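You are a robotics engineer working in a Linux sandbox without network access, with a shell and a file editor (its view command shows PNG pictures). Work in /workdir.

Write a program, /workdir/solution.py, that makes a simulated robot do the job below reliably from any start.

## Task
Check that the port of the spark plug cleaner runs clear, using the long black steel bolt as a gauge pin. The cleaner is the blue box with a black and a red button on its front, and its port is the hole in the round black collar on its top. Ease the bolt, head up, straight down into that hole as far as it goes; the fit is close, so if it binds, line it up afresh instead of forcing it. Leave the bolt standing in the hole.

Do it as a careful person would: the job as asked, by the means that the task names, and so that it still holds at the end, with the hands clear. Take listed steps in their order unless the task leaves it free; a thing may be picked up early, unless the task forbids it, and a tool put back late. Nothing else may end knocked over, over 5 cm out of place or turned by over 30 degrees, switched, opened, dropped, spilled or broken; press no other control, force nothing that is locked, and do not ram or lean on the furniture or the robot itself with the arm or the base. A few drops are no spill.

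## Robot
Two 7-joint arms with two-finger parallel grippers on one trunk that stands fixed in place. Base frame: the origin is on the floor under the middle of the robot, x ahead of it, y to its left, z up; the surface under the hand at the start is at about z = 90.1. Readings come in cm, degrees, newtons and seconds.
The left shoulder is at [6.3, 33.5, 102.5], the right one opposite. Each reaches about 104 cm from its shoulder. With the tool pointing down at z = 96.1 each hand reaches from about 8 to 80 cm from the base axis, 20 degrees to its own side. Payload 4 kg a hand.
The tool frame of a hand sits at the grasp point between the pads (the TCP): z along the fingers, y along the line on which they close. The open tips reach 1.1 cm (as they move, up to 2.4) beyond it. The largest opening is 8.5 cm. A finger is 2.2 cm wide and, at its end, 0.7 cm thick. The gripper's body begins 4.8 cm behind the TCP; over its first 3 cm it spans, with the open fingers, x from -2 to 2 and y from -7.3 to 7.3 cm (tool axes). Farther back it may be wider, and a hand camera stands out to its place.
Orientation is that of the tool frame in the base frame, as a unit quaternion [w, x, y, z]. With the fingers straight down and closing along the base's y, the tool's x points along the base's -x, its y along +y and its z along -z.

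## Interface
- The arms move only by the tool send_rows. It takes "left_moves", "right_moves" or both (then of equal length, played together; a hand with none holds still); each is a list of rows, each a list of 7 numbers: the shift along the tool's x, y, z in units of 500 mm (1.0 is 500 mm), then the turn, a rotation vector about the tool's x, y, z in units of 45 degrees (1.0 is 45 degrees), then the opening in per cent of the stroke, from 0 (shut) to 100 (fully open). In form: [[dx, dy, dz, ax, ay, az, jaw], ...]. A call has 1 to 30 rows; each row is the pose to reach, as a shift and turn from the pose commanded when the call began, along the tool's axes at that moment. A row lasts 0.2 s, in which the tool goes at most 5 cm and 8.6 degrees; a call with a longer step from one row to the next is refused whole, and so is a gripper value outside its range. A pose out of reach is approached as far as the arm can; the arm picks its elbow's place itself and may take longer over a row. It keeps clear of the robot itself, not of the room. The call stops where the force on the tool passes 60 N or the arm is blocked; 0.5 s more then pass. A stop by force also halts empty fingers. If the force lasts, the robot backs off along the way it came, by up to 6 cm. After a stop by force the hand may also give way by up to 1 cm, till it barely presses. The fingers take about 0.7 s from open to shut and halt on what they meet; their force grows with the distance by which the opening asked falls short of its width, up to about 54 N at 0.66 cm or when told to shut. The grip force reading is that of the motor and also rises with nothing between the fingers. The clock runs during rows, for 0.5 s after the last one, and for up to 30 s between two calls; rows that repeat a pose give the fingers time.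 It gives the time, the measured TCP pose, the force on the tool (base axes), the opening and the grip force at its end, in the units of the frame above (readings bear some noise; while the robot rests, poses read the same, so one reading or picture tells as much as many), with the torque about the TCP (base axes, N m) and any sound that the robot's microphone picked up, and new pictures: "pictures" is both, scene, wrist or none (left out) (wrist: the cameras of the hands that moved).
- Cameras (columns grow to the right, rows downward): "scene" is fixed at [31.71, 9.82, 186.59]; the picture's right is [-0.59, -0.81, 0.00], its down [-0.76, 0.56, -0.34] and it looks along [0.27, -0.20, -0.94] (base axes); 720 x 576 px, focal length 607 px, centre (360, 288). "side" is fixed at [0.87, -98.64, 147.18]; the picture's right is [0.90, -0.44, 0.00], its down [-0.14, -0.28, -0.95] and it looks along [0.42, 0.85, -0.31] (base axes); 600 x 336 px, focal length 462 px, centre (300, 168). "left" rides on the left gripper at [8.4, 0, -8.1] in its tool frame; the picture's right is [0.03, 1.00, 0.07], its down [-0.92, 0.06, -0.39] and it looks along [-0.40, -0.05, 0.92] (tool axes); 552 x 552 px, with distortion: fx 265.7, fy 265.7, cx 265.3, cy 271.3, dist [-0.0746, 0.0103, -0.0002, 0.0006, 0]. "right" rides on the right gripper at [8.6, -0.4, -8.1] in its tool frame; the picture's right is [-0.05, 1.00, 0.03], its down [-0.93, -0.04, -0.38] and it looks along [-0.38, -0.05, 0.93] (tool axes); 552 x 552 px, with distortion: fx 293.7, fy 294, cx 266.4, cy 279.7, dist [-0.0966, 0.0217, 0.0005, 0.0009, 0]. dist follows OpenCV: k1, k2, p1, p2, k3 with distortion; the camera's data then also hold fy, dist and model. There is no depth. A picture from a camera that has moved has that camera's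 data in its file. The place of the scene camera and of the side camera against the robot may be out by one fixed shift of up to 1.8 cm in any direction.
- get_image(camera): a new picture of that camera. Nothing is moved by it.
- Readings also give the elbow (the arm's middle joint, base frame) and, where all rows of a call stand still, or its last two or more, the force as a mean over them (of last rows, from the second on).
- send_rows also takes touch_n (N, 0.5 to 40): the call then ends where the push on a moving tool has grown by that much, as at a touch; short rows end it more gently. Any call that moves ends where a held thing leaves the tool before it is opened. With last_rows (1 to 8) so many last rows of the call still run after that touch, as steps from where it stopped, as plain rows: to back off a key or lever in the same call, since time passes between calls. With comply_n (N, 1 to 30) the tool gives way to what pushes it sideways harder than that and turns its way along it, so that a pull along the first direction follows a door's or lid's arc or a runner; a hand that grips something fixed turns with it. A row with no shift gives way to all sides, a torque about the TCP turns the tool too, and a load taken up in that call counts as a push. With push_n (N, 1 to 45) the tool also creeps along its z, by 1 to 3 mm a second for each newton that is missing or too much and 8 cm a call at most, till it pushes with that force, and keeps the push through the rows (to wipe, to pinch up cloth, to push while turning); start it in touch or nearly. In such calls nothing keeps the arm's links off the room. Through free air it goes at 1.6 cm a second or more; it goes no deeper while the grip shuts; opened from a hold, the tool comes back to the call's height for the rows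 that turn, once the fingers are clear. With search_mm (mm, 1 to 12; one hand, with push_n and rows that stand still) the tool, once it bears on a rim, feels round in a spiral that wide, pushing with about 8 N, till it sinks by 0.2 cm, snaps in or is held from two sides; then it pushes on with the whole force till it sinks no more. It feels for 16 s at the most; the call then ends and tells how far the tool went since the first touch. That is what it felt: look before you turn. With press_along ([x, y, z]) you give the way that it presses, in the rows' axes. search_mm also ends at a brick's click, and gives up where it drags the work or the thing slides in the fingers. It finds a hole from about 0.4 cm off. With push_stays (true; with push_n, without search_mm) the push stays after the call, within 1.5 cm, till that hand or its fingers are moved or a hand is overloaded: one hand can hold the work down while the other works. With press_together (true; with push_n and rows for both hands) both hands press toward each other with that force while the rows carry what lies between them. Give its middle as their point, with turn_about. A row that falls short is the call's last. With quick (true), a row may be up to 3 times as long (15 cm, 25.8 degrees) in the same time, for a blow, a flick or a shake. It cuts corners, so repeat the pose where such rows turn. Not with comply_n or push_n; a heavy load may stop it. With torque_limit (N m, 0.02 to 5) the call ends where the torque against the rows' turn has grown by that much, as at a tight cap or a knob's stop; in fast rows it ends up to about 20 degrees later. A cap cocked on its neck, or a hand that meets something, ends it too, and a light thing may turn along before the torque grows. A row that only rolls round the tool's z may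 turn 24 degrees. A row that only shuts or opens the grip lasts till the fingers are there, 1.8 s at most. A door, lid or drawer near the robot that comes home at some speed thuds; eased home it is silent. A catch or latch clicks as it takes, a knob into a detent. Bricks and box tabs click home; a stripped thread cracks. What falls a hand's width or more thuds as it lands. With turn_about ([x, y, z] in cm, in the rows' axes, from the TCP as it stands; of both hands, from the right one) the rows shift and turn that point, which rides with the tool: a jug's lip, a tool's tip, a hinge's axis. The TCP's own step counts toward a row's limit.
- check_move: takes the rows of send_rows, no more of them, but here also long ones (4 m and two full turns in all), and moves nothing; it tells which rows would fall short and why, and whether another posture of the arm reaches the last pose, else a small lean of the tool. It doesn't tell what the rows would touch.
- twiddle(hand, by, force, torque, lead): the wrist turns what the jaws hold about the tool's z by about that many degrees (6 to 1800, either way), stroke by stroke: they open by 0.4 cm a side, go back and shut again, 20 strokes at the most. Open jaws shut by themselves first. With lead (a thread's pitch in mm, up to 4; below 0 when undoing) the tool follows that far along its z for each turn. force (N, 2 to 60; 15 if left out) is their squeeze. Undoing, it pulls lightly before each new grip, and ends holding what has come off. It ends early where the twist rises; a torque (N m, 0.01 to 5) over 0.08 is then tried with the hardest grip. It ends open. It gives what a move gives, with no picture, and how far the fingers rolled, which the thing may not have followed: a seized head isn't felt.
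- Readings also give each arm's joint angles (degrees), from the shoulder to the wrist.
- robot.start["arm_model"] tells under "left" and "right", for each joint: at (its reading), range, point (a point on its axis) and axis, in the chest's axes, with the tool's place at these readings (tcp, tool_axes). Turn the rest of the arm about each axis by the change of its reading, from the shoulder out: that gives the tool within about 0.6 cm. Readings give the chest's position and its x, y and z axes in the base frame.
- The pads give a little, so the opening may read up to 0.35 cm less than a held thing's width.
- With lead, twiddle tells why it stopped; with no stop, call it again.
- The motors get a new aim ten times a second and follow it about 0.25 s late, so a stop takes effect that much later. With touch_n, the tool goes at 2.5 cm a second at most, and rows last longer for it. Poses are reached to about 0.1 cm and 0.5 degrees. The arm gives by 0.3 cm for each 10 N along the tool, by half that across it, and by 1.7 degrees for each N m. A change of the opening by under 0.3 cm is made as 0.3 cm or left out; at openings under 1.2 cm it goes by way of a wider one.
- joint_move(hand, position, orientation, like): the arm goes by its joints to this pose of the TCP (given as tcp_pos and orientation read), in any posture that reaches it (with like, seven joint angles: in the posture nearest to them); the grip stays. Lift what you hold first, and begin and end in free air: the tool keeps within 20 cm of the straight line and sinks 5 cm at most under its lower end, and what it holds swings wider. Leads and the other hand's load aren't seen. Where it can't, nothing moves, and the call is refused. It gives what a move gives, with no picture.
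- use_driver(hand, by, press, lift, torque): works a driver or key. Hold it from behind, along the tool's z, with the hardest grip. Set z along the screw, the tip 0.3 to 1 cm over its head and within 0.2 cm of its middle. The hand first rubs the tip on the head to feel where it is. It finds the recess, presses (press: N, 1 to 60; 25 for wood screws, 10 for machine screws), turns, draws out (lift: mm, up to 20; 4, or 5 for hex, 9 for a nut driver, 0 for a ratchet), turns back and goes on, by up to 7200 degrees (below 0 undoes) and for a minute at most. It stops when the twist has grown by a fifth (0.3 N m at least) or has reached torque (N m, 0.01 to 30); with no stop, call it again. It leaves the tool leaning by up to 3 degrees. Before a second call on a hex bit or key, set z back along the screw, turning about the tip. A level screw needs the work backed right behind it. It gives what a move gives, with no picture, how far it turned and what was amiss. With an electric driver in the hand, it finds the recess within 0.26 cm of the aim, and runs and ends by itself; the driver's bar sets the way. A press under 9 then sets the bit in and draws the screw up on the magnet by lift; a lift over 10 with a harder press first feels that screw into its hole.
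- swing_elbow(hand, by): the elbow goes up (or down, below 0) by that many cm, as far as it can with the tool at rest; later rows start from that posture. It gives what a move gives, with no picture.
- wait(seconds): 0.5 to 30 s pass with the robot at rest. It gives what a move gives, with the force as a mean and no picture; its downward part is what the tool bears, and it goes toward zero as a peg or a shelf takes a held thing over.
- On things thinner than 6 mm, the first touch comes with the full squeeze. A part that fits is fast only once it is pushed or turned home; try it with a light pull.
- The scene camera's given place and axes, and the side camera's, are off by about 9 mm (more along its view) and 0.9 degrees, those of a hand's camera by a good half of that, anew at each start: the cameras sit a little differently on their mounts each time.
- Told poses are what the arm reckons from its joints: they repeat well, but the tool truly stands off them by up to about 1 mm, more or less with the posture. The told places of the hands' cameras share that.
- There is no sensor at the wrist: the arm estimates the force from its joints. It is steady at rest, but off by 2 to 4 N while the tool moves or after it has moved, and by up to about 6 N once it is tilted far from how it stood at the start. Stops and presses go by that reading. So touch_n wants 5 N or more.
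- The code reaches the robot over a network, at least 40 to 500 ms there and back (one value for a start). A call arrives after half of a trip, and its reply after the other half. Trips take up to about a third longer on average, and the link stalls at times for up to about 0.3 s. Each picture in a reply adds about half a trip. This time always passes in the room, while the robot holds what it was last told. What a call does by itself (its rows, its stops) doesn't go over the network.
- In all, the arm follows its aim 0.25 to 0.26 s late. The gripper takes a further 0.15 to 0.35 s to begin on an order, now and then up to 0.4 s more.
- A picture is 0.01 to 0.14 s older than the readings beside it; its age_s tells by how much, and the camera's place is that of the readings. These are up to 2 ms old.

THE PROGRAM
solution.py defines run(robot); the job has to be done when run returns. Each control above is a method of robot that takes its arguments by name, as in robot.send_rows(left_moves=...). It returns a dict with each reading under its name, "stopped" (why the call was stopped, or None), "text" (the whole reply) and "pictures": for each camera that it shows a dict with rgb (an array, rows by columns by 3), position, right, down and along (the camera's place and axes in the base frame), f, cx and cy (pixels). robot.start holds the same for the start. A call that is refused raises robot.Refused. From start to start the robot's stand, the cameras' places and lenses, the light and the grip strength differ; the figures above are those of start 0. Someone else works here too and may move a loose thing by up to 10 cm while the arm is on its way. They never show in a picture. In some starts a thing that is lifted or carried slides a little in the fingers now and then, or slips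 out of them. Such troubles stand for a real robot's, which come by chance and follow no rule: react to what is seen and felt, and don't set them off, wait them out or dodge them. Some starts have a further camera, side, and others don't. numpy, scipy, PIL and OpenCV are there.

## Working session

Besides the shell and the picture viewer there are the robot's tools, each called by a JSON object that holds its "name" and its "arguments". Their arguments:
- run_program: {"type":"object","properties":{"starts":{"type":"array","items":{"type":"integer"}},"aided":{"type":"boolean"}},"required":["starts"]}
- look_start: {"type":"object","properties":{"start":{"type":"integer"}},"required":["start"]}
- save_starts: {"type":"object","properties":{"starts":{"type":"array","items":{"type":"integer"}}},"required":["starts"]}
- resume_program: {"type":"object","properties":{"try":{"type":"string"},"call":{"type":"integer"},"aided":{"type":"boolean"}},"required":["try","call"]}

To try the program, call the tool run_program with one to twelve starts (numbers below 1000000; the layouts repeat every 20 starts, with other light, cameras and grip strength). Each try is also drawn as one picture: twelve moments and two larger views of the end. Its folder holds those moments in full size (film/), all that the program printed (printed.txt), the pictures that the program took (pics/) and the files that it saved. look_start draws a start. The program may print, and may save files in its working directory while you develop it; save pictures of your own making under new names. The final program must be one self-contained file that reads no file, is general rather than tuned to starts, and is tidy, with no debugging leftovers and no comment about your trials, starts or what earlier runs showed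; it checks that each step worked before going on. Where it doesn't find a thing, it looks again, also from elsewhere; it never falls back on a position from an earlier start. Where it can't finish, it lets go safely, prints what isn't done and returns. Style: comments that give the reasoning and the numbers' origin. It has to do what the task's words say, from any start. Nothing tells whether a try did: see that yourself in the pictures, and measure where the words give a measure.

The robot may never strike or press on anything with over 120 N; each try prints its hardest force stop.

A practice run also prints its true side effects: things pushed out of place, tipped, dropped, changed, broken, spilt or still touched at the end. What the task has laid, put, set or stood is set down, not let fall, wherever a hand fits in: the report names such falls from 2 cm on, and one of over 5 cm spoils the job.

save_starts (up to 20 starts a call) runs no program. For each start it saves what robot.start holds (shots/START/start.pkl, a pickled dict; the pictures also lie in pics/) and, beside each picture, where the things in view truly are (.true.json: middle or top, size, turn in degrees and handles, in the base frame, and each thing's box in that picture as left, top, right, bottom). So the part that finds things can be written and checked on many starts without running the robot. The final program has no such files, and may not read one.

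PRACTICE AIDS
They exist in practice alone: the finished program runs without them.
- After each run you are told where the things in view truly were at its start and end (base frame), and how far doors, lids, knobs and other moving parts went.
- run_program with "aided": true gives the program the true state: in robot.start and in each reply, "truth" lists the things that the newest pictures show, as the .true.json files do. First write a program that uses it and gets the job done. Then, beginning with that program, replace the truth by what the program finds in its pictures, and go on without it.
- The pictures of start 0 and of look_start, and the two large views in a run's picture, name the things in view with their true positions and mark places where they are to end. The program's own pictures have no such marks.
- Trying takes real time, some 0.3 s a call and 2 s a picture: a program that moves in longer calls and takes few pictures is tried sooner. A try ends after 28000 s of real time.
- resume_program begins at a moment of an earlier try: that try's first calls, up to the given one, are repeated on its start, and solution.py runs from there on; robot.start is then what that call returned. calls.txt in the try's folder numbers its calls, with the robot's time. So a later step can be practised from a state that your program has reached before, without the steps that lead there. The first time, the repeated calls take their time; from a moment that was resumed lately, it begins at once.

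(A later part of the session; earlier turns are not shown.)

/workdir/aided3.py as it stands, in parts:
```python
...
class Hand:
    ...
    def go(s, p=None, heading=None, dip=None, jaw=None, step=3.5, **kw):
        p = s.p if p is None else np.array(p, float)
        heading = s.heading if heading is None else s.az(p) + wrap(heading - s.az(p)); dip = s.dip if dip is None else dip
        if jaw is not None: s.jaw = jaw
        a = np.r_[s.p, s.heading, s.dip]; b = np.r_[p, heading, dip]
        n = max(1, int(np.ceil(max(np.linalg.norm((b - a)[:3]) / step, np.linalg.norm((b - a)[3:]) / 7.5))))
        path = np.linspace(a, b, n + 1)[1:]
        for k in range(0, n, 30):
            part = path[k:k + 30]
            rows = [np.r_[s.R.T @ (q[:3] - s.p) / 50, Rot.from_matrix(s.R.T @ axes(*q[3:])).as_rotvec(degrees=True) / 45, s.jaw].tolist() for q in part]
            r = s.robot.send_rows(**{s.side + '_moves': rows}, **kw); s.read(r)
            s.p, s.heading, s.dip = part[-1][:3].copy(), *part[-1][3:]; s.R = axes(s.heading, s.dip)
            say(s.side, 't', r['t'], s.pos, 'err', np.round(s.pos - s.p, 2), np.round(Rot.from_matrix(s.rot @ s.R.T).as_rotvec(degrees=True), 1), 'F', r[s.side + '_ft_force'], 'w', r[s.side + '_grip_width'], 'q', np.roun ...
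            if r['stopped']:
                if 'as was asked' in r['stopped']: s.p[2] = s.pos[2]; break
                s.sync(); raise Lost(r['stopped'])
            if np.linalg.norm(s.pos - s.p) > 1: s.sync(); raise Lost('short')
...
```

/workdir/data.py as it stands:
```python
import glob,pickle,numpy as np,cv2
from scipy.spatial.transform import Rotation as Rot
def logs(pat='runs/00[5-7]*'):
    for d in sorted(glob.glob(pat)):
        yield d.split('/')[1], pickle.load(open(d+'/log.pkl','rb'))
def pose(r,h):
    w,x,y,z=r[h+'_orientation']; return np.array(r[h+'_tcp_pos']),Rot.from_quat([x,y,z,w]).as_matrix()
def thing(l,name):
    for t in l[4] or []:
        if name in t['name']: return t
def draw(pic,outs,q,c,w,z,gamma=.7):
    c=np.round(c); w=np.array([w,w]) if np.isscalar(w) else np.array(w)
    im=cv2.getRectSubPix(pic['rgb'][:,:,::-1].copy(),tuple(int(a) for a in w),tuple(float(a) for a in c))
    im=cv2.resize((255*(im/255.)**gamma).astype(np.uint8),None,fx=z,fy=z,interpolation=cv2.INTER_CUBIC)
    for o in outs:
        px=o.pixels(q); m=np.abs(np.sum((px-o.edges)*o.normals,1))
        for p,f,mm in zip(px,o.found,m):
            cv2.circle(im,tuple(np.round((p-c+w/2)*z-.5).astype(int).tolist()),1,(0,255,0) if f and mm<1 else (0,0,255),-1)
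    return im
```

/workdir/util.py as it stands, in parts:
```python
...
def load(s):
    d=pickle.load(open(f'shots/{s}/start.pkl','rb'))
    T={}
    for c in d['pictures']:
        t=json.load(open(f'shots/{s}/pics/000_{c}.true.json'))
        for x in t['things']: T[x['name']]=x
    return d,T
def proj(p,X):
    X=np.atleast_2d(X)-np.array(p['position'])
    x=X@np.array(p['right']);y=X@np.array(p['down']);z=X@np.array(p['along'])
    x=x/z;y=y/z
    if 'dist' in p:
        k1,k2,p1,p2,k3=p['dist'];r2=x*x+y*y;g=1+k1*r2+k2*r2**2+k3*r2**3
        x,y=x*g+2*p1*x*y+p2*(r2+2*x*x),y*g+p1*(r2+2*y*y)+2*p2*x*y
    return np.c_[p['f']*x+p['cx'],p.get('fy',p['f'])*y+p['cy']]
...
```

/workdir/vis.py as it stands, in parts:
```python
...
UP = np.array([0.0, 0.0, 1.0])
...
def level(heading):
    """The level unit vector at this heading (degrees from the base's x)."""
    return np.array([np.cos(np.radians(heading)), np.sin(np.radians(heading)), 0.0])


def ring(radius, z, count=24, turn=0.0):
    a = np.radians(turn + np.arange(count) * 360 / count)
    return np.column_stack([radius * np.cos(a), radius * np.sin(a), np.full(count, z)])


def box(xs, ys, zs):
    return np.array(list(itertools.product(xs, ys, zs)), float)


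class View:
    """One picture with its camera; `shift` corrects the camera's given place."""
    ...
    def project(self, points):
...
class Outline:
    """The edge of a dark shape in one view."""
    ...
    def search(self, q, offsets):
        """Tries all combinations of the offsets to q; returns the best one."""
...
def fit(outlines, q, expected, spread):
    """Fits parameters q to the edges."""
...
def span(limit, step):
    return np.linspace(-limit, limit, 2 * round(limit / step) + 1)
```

View /workdir/pics/a.png

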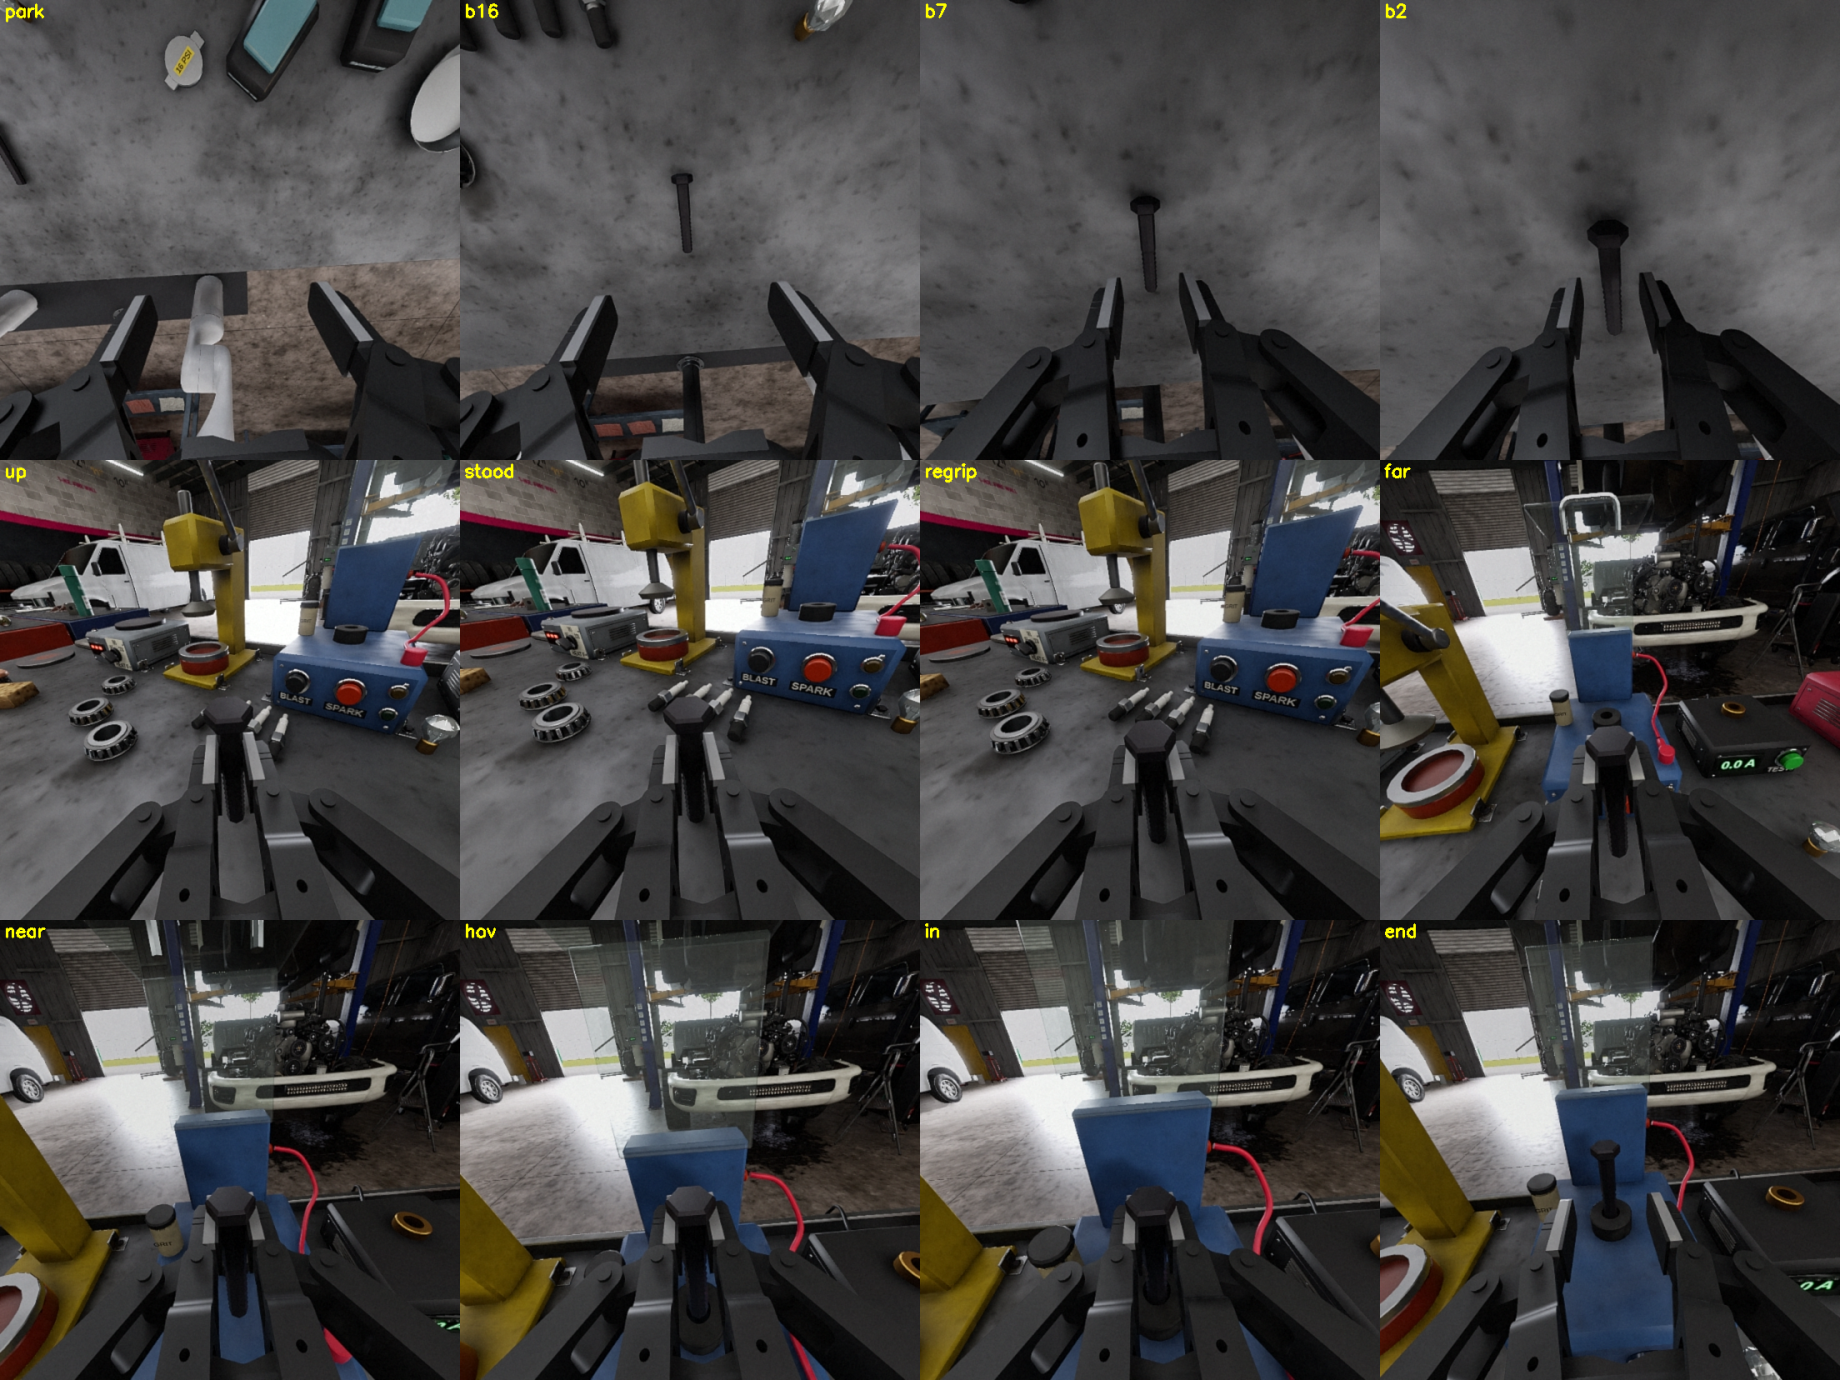

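```bash
cd /workdir && cat > t1.py <<'E'
from vis import *; from data import *
np.set_printoptions(suppress=True,precision=2,linewidth=150)
ims=[];Q=[]
for name,L in logs():
    done=set()
    for l in L:
        if l[0] in ('b16',) and l[0] not in done:
            done.add(l[0])
            h=l[1];P,R=pose(l[3],h);v=View(l[2]);w0=l[3][h+'_grip_width']/2
            def parts(q):
                w=w0+q[3]
                return [P+(np.vstack([box((-q[4],q[4]),(s*w,s*(w+q[5])),(-2.5,0.95)),box((-q[4]+.15,q[4]-.15),(s*w,s*(w+q[5])),(1.1,))])-q[:3])@R.T for s in (1,-1)]
            cov=lambda q:[P+(box((-2,2),(s*(w0-.1),s*(w0+3)),(-6,-2.2))-q[:3])@R.T for s in (1,-1)]
            o=Outline(v,v.grey,parts,cov)
            e=np.array([0,0,0,0,1.1,.13])
            q=o.search(e,[span(1.2,.12)]*3)
            q,g=fit([o],q,e,np.full(6,.5)); print(name,l[0],h,w0,q,round(g,2),len(o.marks))
            Q.append(q)
            ims.append(draw(l[2],[o],q,v.project(P),(361,121),2.2))
print(np.mean(Q,0),np.std(Q,0))
cv2.imwrite('pics/a.png',np.vstack([np.hstack(ims[i:i+2]) for i in (0,2,4)]))
E
python3 t1.py
```

```text
005_start25 b16 left 4.265 [ 0.07 -0.16  0.29  0.13  1.05  0.25] 0.99 84
005_start29 b16 left 4.255 [-0.08  0.45 -0.01 -0.03  1.02  0.23] 1.0 81
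005_start32 b16 left 4.26 [-0.52 -0.17 -0.28 -0.07  1.01  0.23] 0.98 87
005_start34 b16 left 4.255 [-0.19  0.23 -0.09  0.02  1.02  0.25] 1.0 80
005_start41 b16 left 4.265 [-0.1  -0.38 -0.02 -0.27  0.98  0.18] 0.95 91
005_start48 b16 left 4.265 [-0.09 -0.24 -0.22 -0.23  0.98  0.19] 0.95 86
006_start103 b16 left 4.26 [-0.1   0.24 -0.22 -0.39  0.94  0.2 ] 0.97 91
006_start104 b16 left 4.265 [ 0.11 -0.04  0.11 -0.11  1.01  0.2 ] 0.99 88
006_start106 b16 right 4.265 [0.28 0.36 0.39 0.04 1.03 0.24] 0.96 82
006_start107 b16 left 4.25 [-0.34 -0.05  0.04  0.07  1.03  0.25] 0.89 92
006_start110 b16 left 4.255 [ 0.42 -0.07  0.65  0.32  1.09  0.26] 0.99 81
006_start111 b16 right 4.255 [ 0.03  0.2   0.01 -0.28  0.97  0.18] 0.99 90
006_start113 b16 left 4.25 [ 0.3   0.16  0.25 -0.23  0.96  0.22] 1.0 90
006_start115 b16 right 4.26 [ 0.02  0.4   0.01 -0.24  0.98  0.19] 0.99 92
006_start25 b16 left 4.265 [ 0.06 -0.17  0.29  0.11  1.05  0.25] 0.99 85
006_start32 b16 left 4.26 [-0.5  -0.18 -0.27 -0.08  1.03  0.21] 0.98 87
007_start104 b16 left 4.265 [ 0.1  -0.09  0.07 -0.13  1.02  0.18] 0.88 88
007_start106 b16 right 4.265 [0.3  0.32 0.41 0.06 1.04 0.24] 0.95 82
007_start113 b16 left 4.25 [ 0.33  0.09  0.29 -0.22  0.97  0.23] 0.98 90
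007_start115 b16 right 4.26 [ 0.01  0.38  0.03 -0.26  0.97  0.19] 0.99 92
007_start32 b16 left 4.26 [-0.54 -0.19 -0.28 -0.07  1.02  0.21] 1.0 87
[-0.02  0.05  0.07 -0.09  1.01  0.22] [0.27 0.24 0.25 0.17 0.04 0.03]
```

View /workdir/pics/a.png

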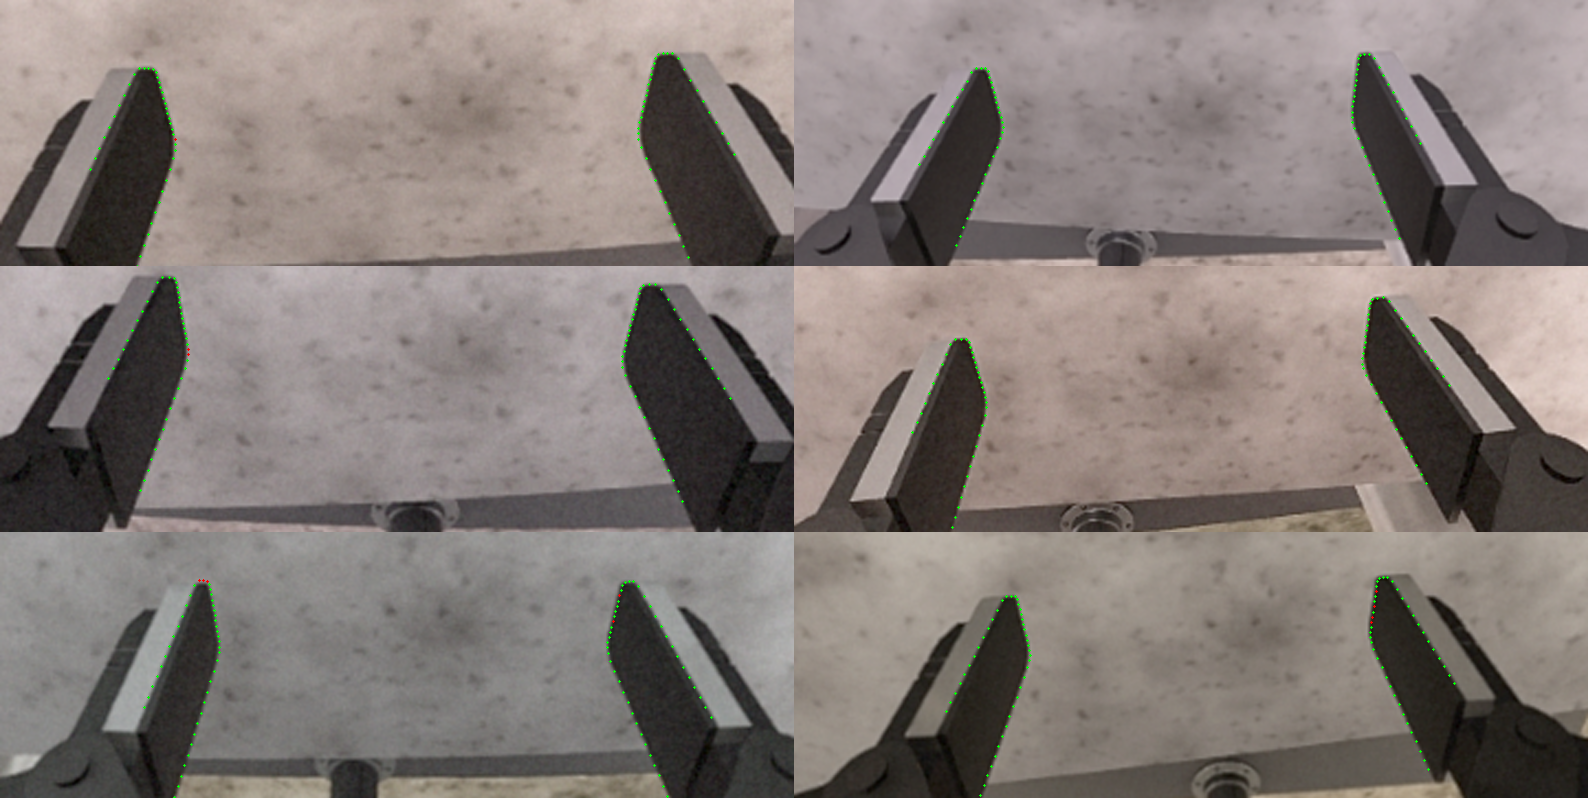

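```bash
cd /workdir && cat >> vis.py <<'E'


def camera_shift(picture, P, R, width):
    view, gap = View(picture), width / 2
    def pads(q):
        return [P + (np.vstack([box((-1.025, 1.025), (s * gap, s * (gap + 0.23)), (-2.5, 0.95)),
                                box((-0.875, 0.875), (s * gap, s * (gap + 0.23)), (1.1,))]) - q) @ R.T for s in (1, -1)]
    def links(q):
        return [P + (box((-2, 2), (s * (gap - 0.1), s * (gap + 3)), (-6, -2.2)) - q) @ R.T for s in (1, -1)]
    o = Outline(view, view.grey, pads, links)
    q = o.search(np.zeros(3), [span(1.2, 0.12)] * 3)
    return fit([o], q, np.zeros(3), np.full(3, 0.5))
E
cat >> data.py <<'E'
def calib(L):
    from vis import camera_shift
    l=[l for l in L if l[0]=='b16'][0]; h=l[1];P,R=pose(l[3],h)
    return h,camera_shift(l[2],P,R,l[3][h+'_grip_width'])
E
cat > t2.py <<'E'
from vis import *; from data import *
np.set_printoptions(suppress=True,precision=2,linewidth=150)
ims=[];Q=[]
for name,L in logs():
    h,(sh,g)=calib(L)
    ls=[[l for l in L if l[0]==t][0] for t in ('b16','b7','b2')]
    ts=[thing(l,'bolt') for l in ls]
    if not all(ts) or ts[0]['centre']!=ts[2]['centre']: print(name,'skip'); continue
    c=np.array(ts[0]['centre']); hd=ts[0]['yaw']+90
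    def parts(q):
        ax=level(q[3])*np.cos(np.radians(2.2))+UP*np.sin(np.radians(2.2)); ac=level(q[3]+90)
        frame=np.array([ac,np.cross(ax,ac),ax])
        head=np.vstack([ring(q[5],9.9-q[8],6),ring(q[5],9.9-q[6],6),ring(q[5]-q[6],9.9,6)])
        shank=np.vstack([ring(q[4]-q[7],0,16),ring(q[4],q[7],16),ring(q[9],9,16)])
        return [q[:3]+(p-4.95*UP)@frame for p in (head,shank)]
    e=np.r_[c,hd,.68,1.21,.15,.1,.9,.7]
    os_=[]
    for l in ls:
        P,R=pose(l[3],h); v=View(l[2],R@sh); os_.append(Outline(v,v.grey,parts))
    q=os_[2].search(e,[span(.6,.1)]*3)
    q,gg=fit(os_,q,e,np.r_[1,1,1,5,[.1]*6]); print(name,h,sh,round(g,2),q[:4]-e[:4],q[4:],round(gg,2)); Q.append(np.r_[sh,q[:4]-e[:4],q[4:]])
    ims.append(draw(ls[2][2],[os_[2]],q,os_[2].view.project(c+level(hd)),(81,191),4))
print(np.mean(Q,0),np.std(Q,0),sep='\n')
cv2.imwrite('pics/a.png',np.hstack(ims[:5]))
E
python3 t2.py
```

```text
005_start25 skip
005_start29 left [-0.03  0.45 -0.07] 1.0 [-0.13  0.09 -0.26  0.18] [ 0.67  1.23  0.12 -0.09  0.77  0.71] 1.0
005_start32 left [-0.41 -0.18 -0.42] 0.98 [ 0.1   0.    0.   -0.02] [0.64 1.21 0.18 0.21 0.79 0.71] 1.0
005_start34 left [-0.24  0.23 -0.05] 1.0 [-0.04 -0.06  0.04  0.01] [0.64 1.21 0.16 0.12 0.8  0.71] 1.0
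005_start41 left [ 0.51 -0.43 -0.64] 0.99 [ 0.05  0.08 -0.24 -0.86] [0.64 1.21 0.1  0.01 0.77 0.71] 0.9
005_start48 left [ 0.37 -0.23 -0.73] 0.95 [ 0.13  0.09  0.1  -0.97] [0.62 1.19 0.18 0.18 0.82 0.71] 0.74
006_start103 skip
006_start104 skip
006_start106 right [0.21 0.36 0.47] 0.96 [-0.23  0.1  -0.08 -0.39] [0.65 1.19 0.15 0.04 0.84 0.72] 0.95
006_start107 left [-0.49 -0.05  0.19] 0.93 [-0.09  0.   -0.18 -0.54] [0.63 1.22 0.15 0.02 0.79 0.72] 0.79
006_start110 left [-0.18 -0.04  1.21] 0.98 [ 0.01 -0.   -0.09 -0.09] [0.65 1.22 0.15 0.04 0.78 0.71] 1.0
006_start111 right [ 0.65  0.2  -0.65] 0.99 [ 0.15 -0.04 -0.07  0.53] [0.65 1.2  0.21 0.26 0.82 0.69] 0.99
006_start113 left [ 0.77  0.16 -0.25] 1.0 [ 0.02 -0.01 -0.1   0.02] [0.66 1.23 0.17 0.02 0.81 0.72] 0.99
006_start115 right [ 0.54  0.39 -0.54] 0.98 [ 0.02 -0.03 -0.06 -0.68] [0.63 1.2  0.16 0.14 0.78 0.7 ] 1.0
006_start25 left [-0.17 -0.17  0.52] 0.99 [ 0.16 -0.07  0.23  0.02] [0.63 1.19 0.18 0.29 0.81 0.7 ] 1.0
006_start32 left [-0.35 -0.19 -0.44] 1.0 [ 0.15  0.02 -0.04 -0.02] [0.64 1.22 0.2  0.12 0.81 0.71] 1.0
007_start104 left [ 0.38 -0.1  -0.21] 0.89 [0.16 0.06 0.05 0.25] [0.62 1.21 0.22 0.17 0.81 0.7 ] 0.95
007_start106 right [0.19 0.32 0.51] 0.98 [-0.16  0.12 -0.32 -0.69] [ 0.67  1.25  0.12 -0.09  0.74  0.71] 0.87
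007_start113 left [ 0.77  0.09 -0.19] 0.99 [ 0.04  0.06 -0.13  0.04] [0.67 1.23 0.17 0.02 0.79 0.72] 0.99
007_start115 skip
007_start32 left [-0.4  -0.2  -0.44] 1.0 [ 0.12  0.03  0.12 -0.02] [0.62 1.2  0.19 0.24 0.79 0.7 ] 1.0
[ 0.13  0.04 -0.1   0.03  0.03 -0.06 -0.19  0.64  1.21  0.17  0.1   0.79  0.71]
[0.42 0.25 0.51 0.12 0.06 0.14 0.41 0.02 0.02 0.03 0.11 0.02 0.01]
```

View /workdir/pics/a.png

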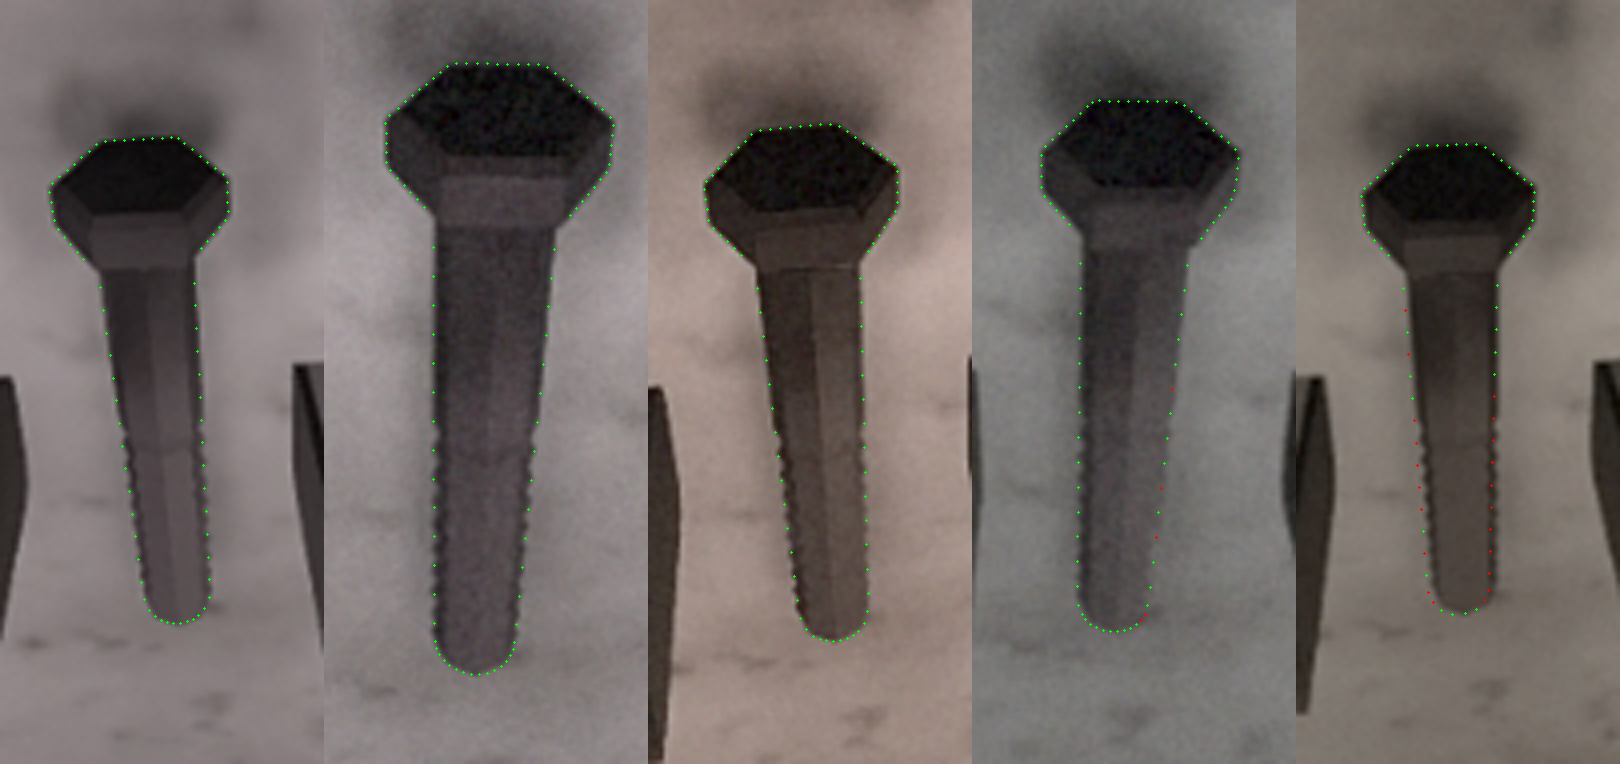

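```bash
cd /workdir && cat > t3.py <<'E'
from vis import *; from data import *
np.set_printoptions(suppress=True,precision=2,linewidth=150)
ims=[];Q=[]
for name,L in logs('runs/005*'):
    h,(sh,g)=calib(L)
    t=[thing(l,'port') for l in L if thing(l,'port')][0]
    c=np.array(t['top'])
    ls=[l for l in L if l[0] in ('p1','p2') and l[1]==h]
    def parts(q): return [q[:3]+np.vstack([ring(q[3],0),ring(q[3],q[4]-q[5]),ring(q[3]-q[5],q[4])])]
    e=np.r_[c,2.2,1.8,.1]
    os_=[]
    for l in ls:
        P,R=pose(l[3],h); v=View(l[2],R@sh); os_.append(Outline(v,v.blue,parts))
    q=os_[0].search(e,[span(.6,.1)]*3)
    q,gg=fit(os_,q,e,np.r_[1,1,1,[.3]*3]); print(name,h,[np.round(o.view.eye-c) for o in os_],q[:3]-e[:3],q[3:],round(gg,2)); Q.append(np.r_[sh,q[:3]-e[:3],q[3:]])
    for l,o in zip(ls,os_): ims.append(draw(l[2],[o],q,o.view.project(c+UP),(81,81),4))
print(np.mean(Q,0),np.std(Q,0),sep='\n')
cv2.imwrite('pics/a.png',np.vstack([np.hstack(ims[0:10:2]),np.hstack(ims[1:10:2])]))
E
python3 t3.py
```

```text
005_start25 left [array([-20.,   0.,  26.])] [0.2  0.08 0.19] [2.2  1.84 0.06] 1.0
005_start29 left [array([-20.,  -1.,  26.])] [-0.02  0.2  -0.  ] [2.2 1.8 0.1] 1.0
005_start32 left [array([-20.,   0.,  26.])] [0.14 0.04 0.13] [2.2  1.83 0.07] 1.0
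005_start34 left [array([-20.,   0.,  26.])] [ 0.02 -0.04  0.03] [2.21 1.81 0.09] 1.0
005_start41 left [array([-20.,   1.,  27.])] [0.07 0.22 0.04] [2.2  1.79 0.11] 1.0
005_start48 left [array([-20.,  -0.,  27.])] [0.21 0.32 0.17] [2.2 1.8 0.1] 1.0
[ 0.   -0.05 -0.23  0.1   0.14  0.09  2.2   1.81  0.09]
[0.33 0.3  0.44 0.09 0.12 0.07 0.   0.02 0.02]
```

View /workdir/pics/a.png

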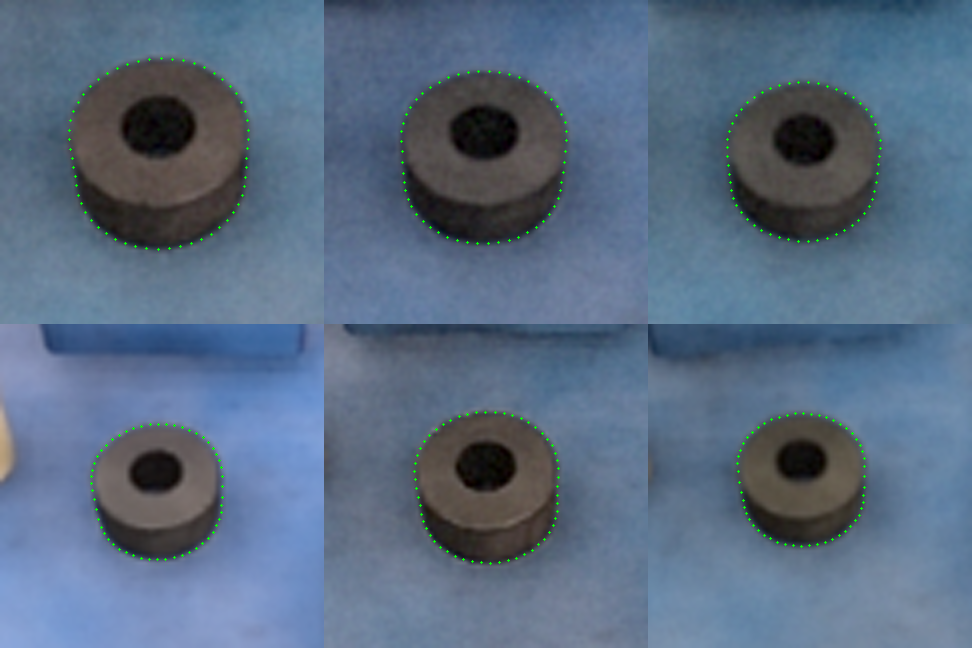

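```bash
cd /workdir && cat > t4.py <<'E'
from util import *
ims=[]
for s in range(20):
    d,T=load(s); p=d['pictures']['scene']
    port=np.array(T['plug port']['top']) if 'plug port' in T else None
    print(s,np.round(p['position']),np.round(p['along'],2),round(p['f']),p['rgb'].shape,port,list(d['pictures']))
    im=p['rgb'][:,:,::-1].copy()
    if port is not None: cv2.circle(im,tuple(np.round(proj(p,port)[0]).astype(int).tolist()),28,(0,255,0),1)
    ims.append(cv2.resize(im,(380,304),interpolation=cv2.INTER_AREA))
cv2.imwrite('pics/a.png',np.vstack([np.hstack(ims[i:i+5]) for i in (0,5,10,15)]))
E
python3 t4.py
```

```text
0 [ 32.  10. 187.] [ 0.27 -0.2  -0.94] 607 (576, 720, 3) [80.8 -4.  99.1] ['scene', 'right', 'left', 'side']
1 [ 63.   6. 190.] [-0.09 -0.13 -0.99] 791 (576, 720, 3) [ 83.4  -0.2 100. ] ['scene', 'right', 'left', 'side']
2 [ 68.  -1. 187.] [-0.14  0.07 -0.99] 657 (576, 720, 3) [84.2  6.1 98. ] ['scene', 'right', 'left', 'side']
3 [ 62.  13. 190.] [-0.07 -0.22 -0.97] 713 (576, 720, 3) [84.2  5.  99.9] ['scene', 'right', 'left', 'side']
4 [ 71.  45. 215.] [-0.09 -0.42 -0.9 ] 791 (576, 720, 3) [88.5  2.5 98.6] ['scene', 'right', 'left', 'side']
5 [ 69. -14. 187.] [-0.11  0.28 -0.95] 678 (576, 720, 3) [89.6  2.7 98.7] ['scene', 'right', 'left', 'side']
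6 [ 72.  37. 216.] [-0.11 -0.39 -0.91] 791 (576, 720, 3) [87.7 -1.9 98.9] ['scene', 'right', 'left', 'side']
7 [ 45.   7. 188.] [ 0.15 -0.12 -0.98] 642 (576, 720, 3) [84.3  0.4 98.1] ['scene', 'right', 'left', 'side']
8 [ 60.  -1. 190.] [-0.01  0.13 -0.99] 643 (576, 720, 3) [86.3  7.9 98.8] ['scene', 'right', 'left', 'side']
9 [ 47.  -4. 189.] [ 0.11 -0.08 -0.99] 572 (576, 720, 3) [ 82.9 -12.3  98.8] ['scene', 'right', 'left', 'side']
10 [ 75. -16. 185.] [-0.22  0.3  -0.93] 747 (576, 720, 3) [86.1  4.5 99.9] ['scene', 'right', 'left', 'side']
11 [ 40.  -3. 190.] [ 0.18 -0.05 -0.98] 508 (576, 720, 3) [82.  -8.2 99.8] ['scene', 'right', 'left', 'side']
12 [ 49.  26. 188.] [ 0.07 -0.29 -0.95] 661 (576, 720, 3) [81.2  9.7 98.4] ['scene', 'right', 'left', 'side']
13 [ 69.  -8. 188.] [-0.13  0.1  -0.99] 624 (576, 720, 3) [87.1 -3.3 98.1] ['scene', 'right', 'left', 'side']
14 [ 59.  25. 185.] [-0.01 -0.4  -0.92] 665 (576, 720, 3) [ 85.9 -11.3  99.8] ['scene', 'right', 'left', 'side']
15 [ 63.  32. 184.] [-0.04 -0.46 -0.89] 673 (576, 720, 3) [87.5  1.9 99.5] ['scene', 'right', 'left', 'side']
16 [ 34.   1. 188.] [ 0.26 -0.07 -0.96] 512 (576, 720, 3) [81.6 -6.1 99. ] ['scene', 'right', 'left', 'side']
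17 [ 59.  -0. 190.] [-0.05  0.03 -1.  ] 636 (576, 720, 3) [81.7  7.8 99.4] ['scene', 'right', 'left', 'side']
18 [ 60.  28. 183.] [-0.02 -0.41 -0.91] 656 (576, 720, 3) [85.3 -4.6 98.1] ['scene', 'right', 'left', 'side']
19 [ 64. -19. 188.] [-0.09  0.22 -0.97] 721 (576, 720, 3) [ 85.3 -10.1  98.6] ['scene', 'right', 'left', 'side']
```

View /workdir/pics/a.png

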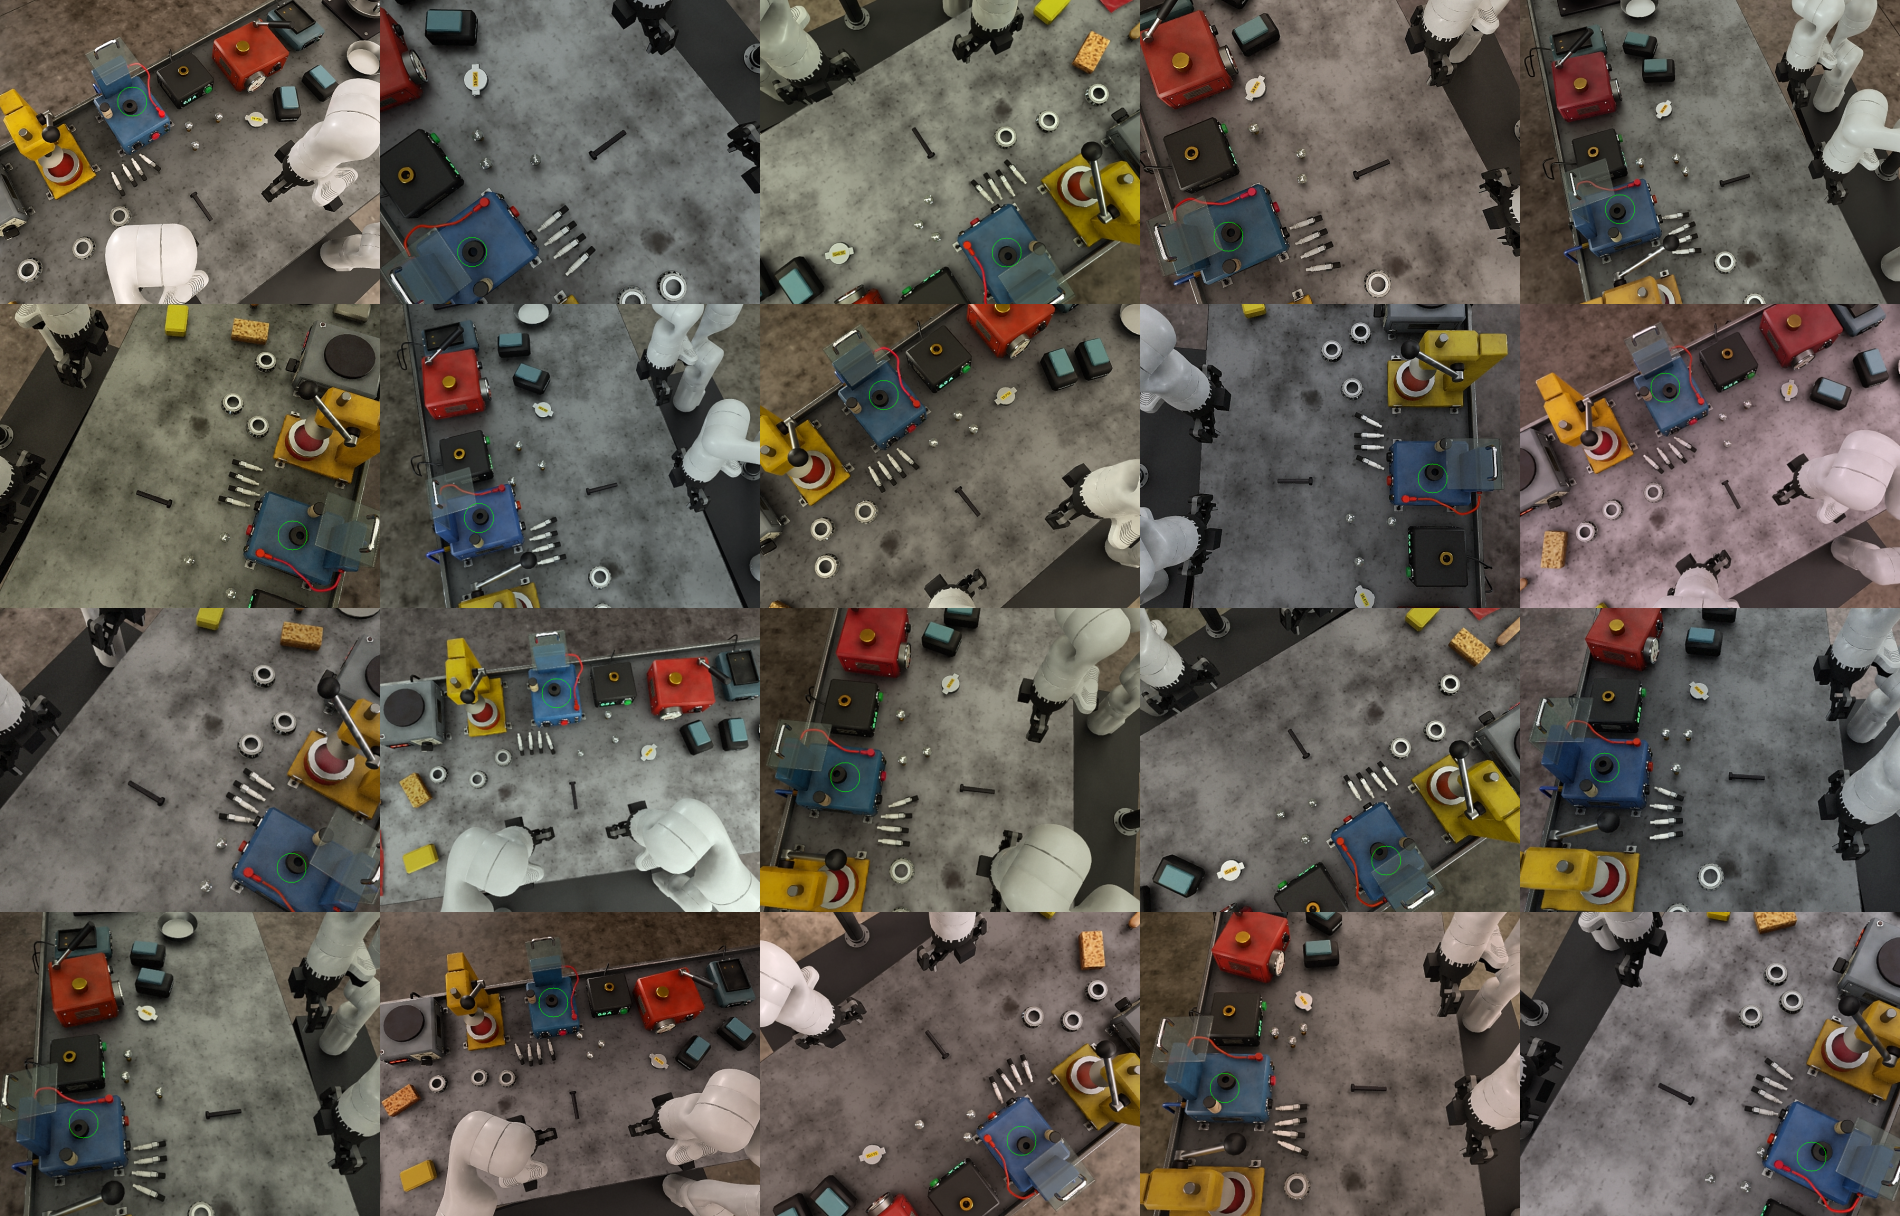

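```bash
cd /workdir && cat > t5.py <<'E'
from vis import *; from data import *
rows=[]
for tag in ('up','near'):
  ims=[]
  for name,L in list(logs('runs/007*'))+list(logs('runs/006_start11[01]')):
    ls=[l for l in L if l[0]==tag]
    if not ls or name=='007_start113': continue
    l=ls[0];h=l[1];P,R=pose(l[3],h);v=View(l[2])
    ims.append(draw(l[2],[],0,v.project(P+R@[-.5,0,1]),(121,221),2.3,.6))
  rows.append(np.hstack(ims))
cv2.imwrite('pics/a.png',np.vstack(rows))
E
python3 t5.py
```

```text
(no output)
```

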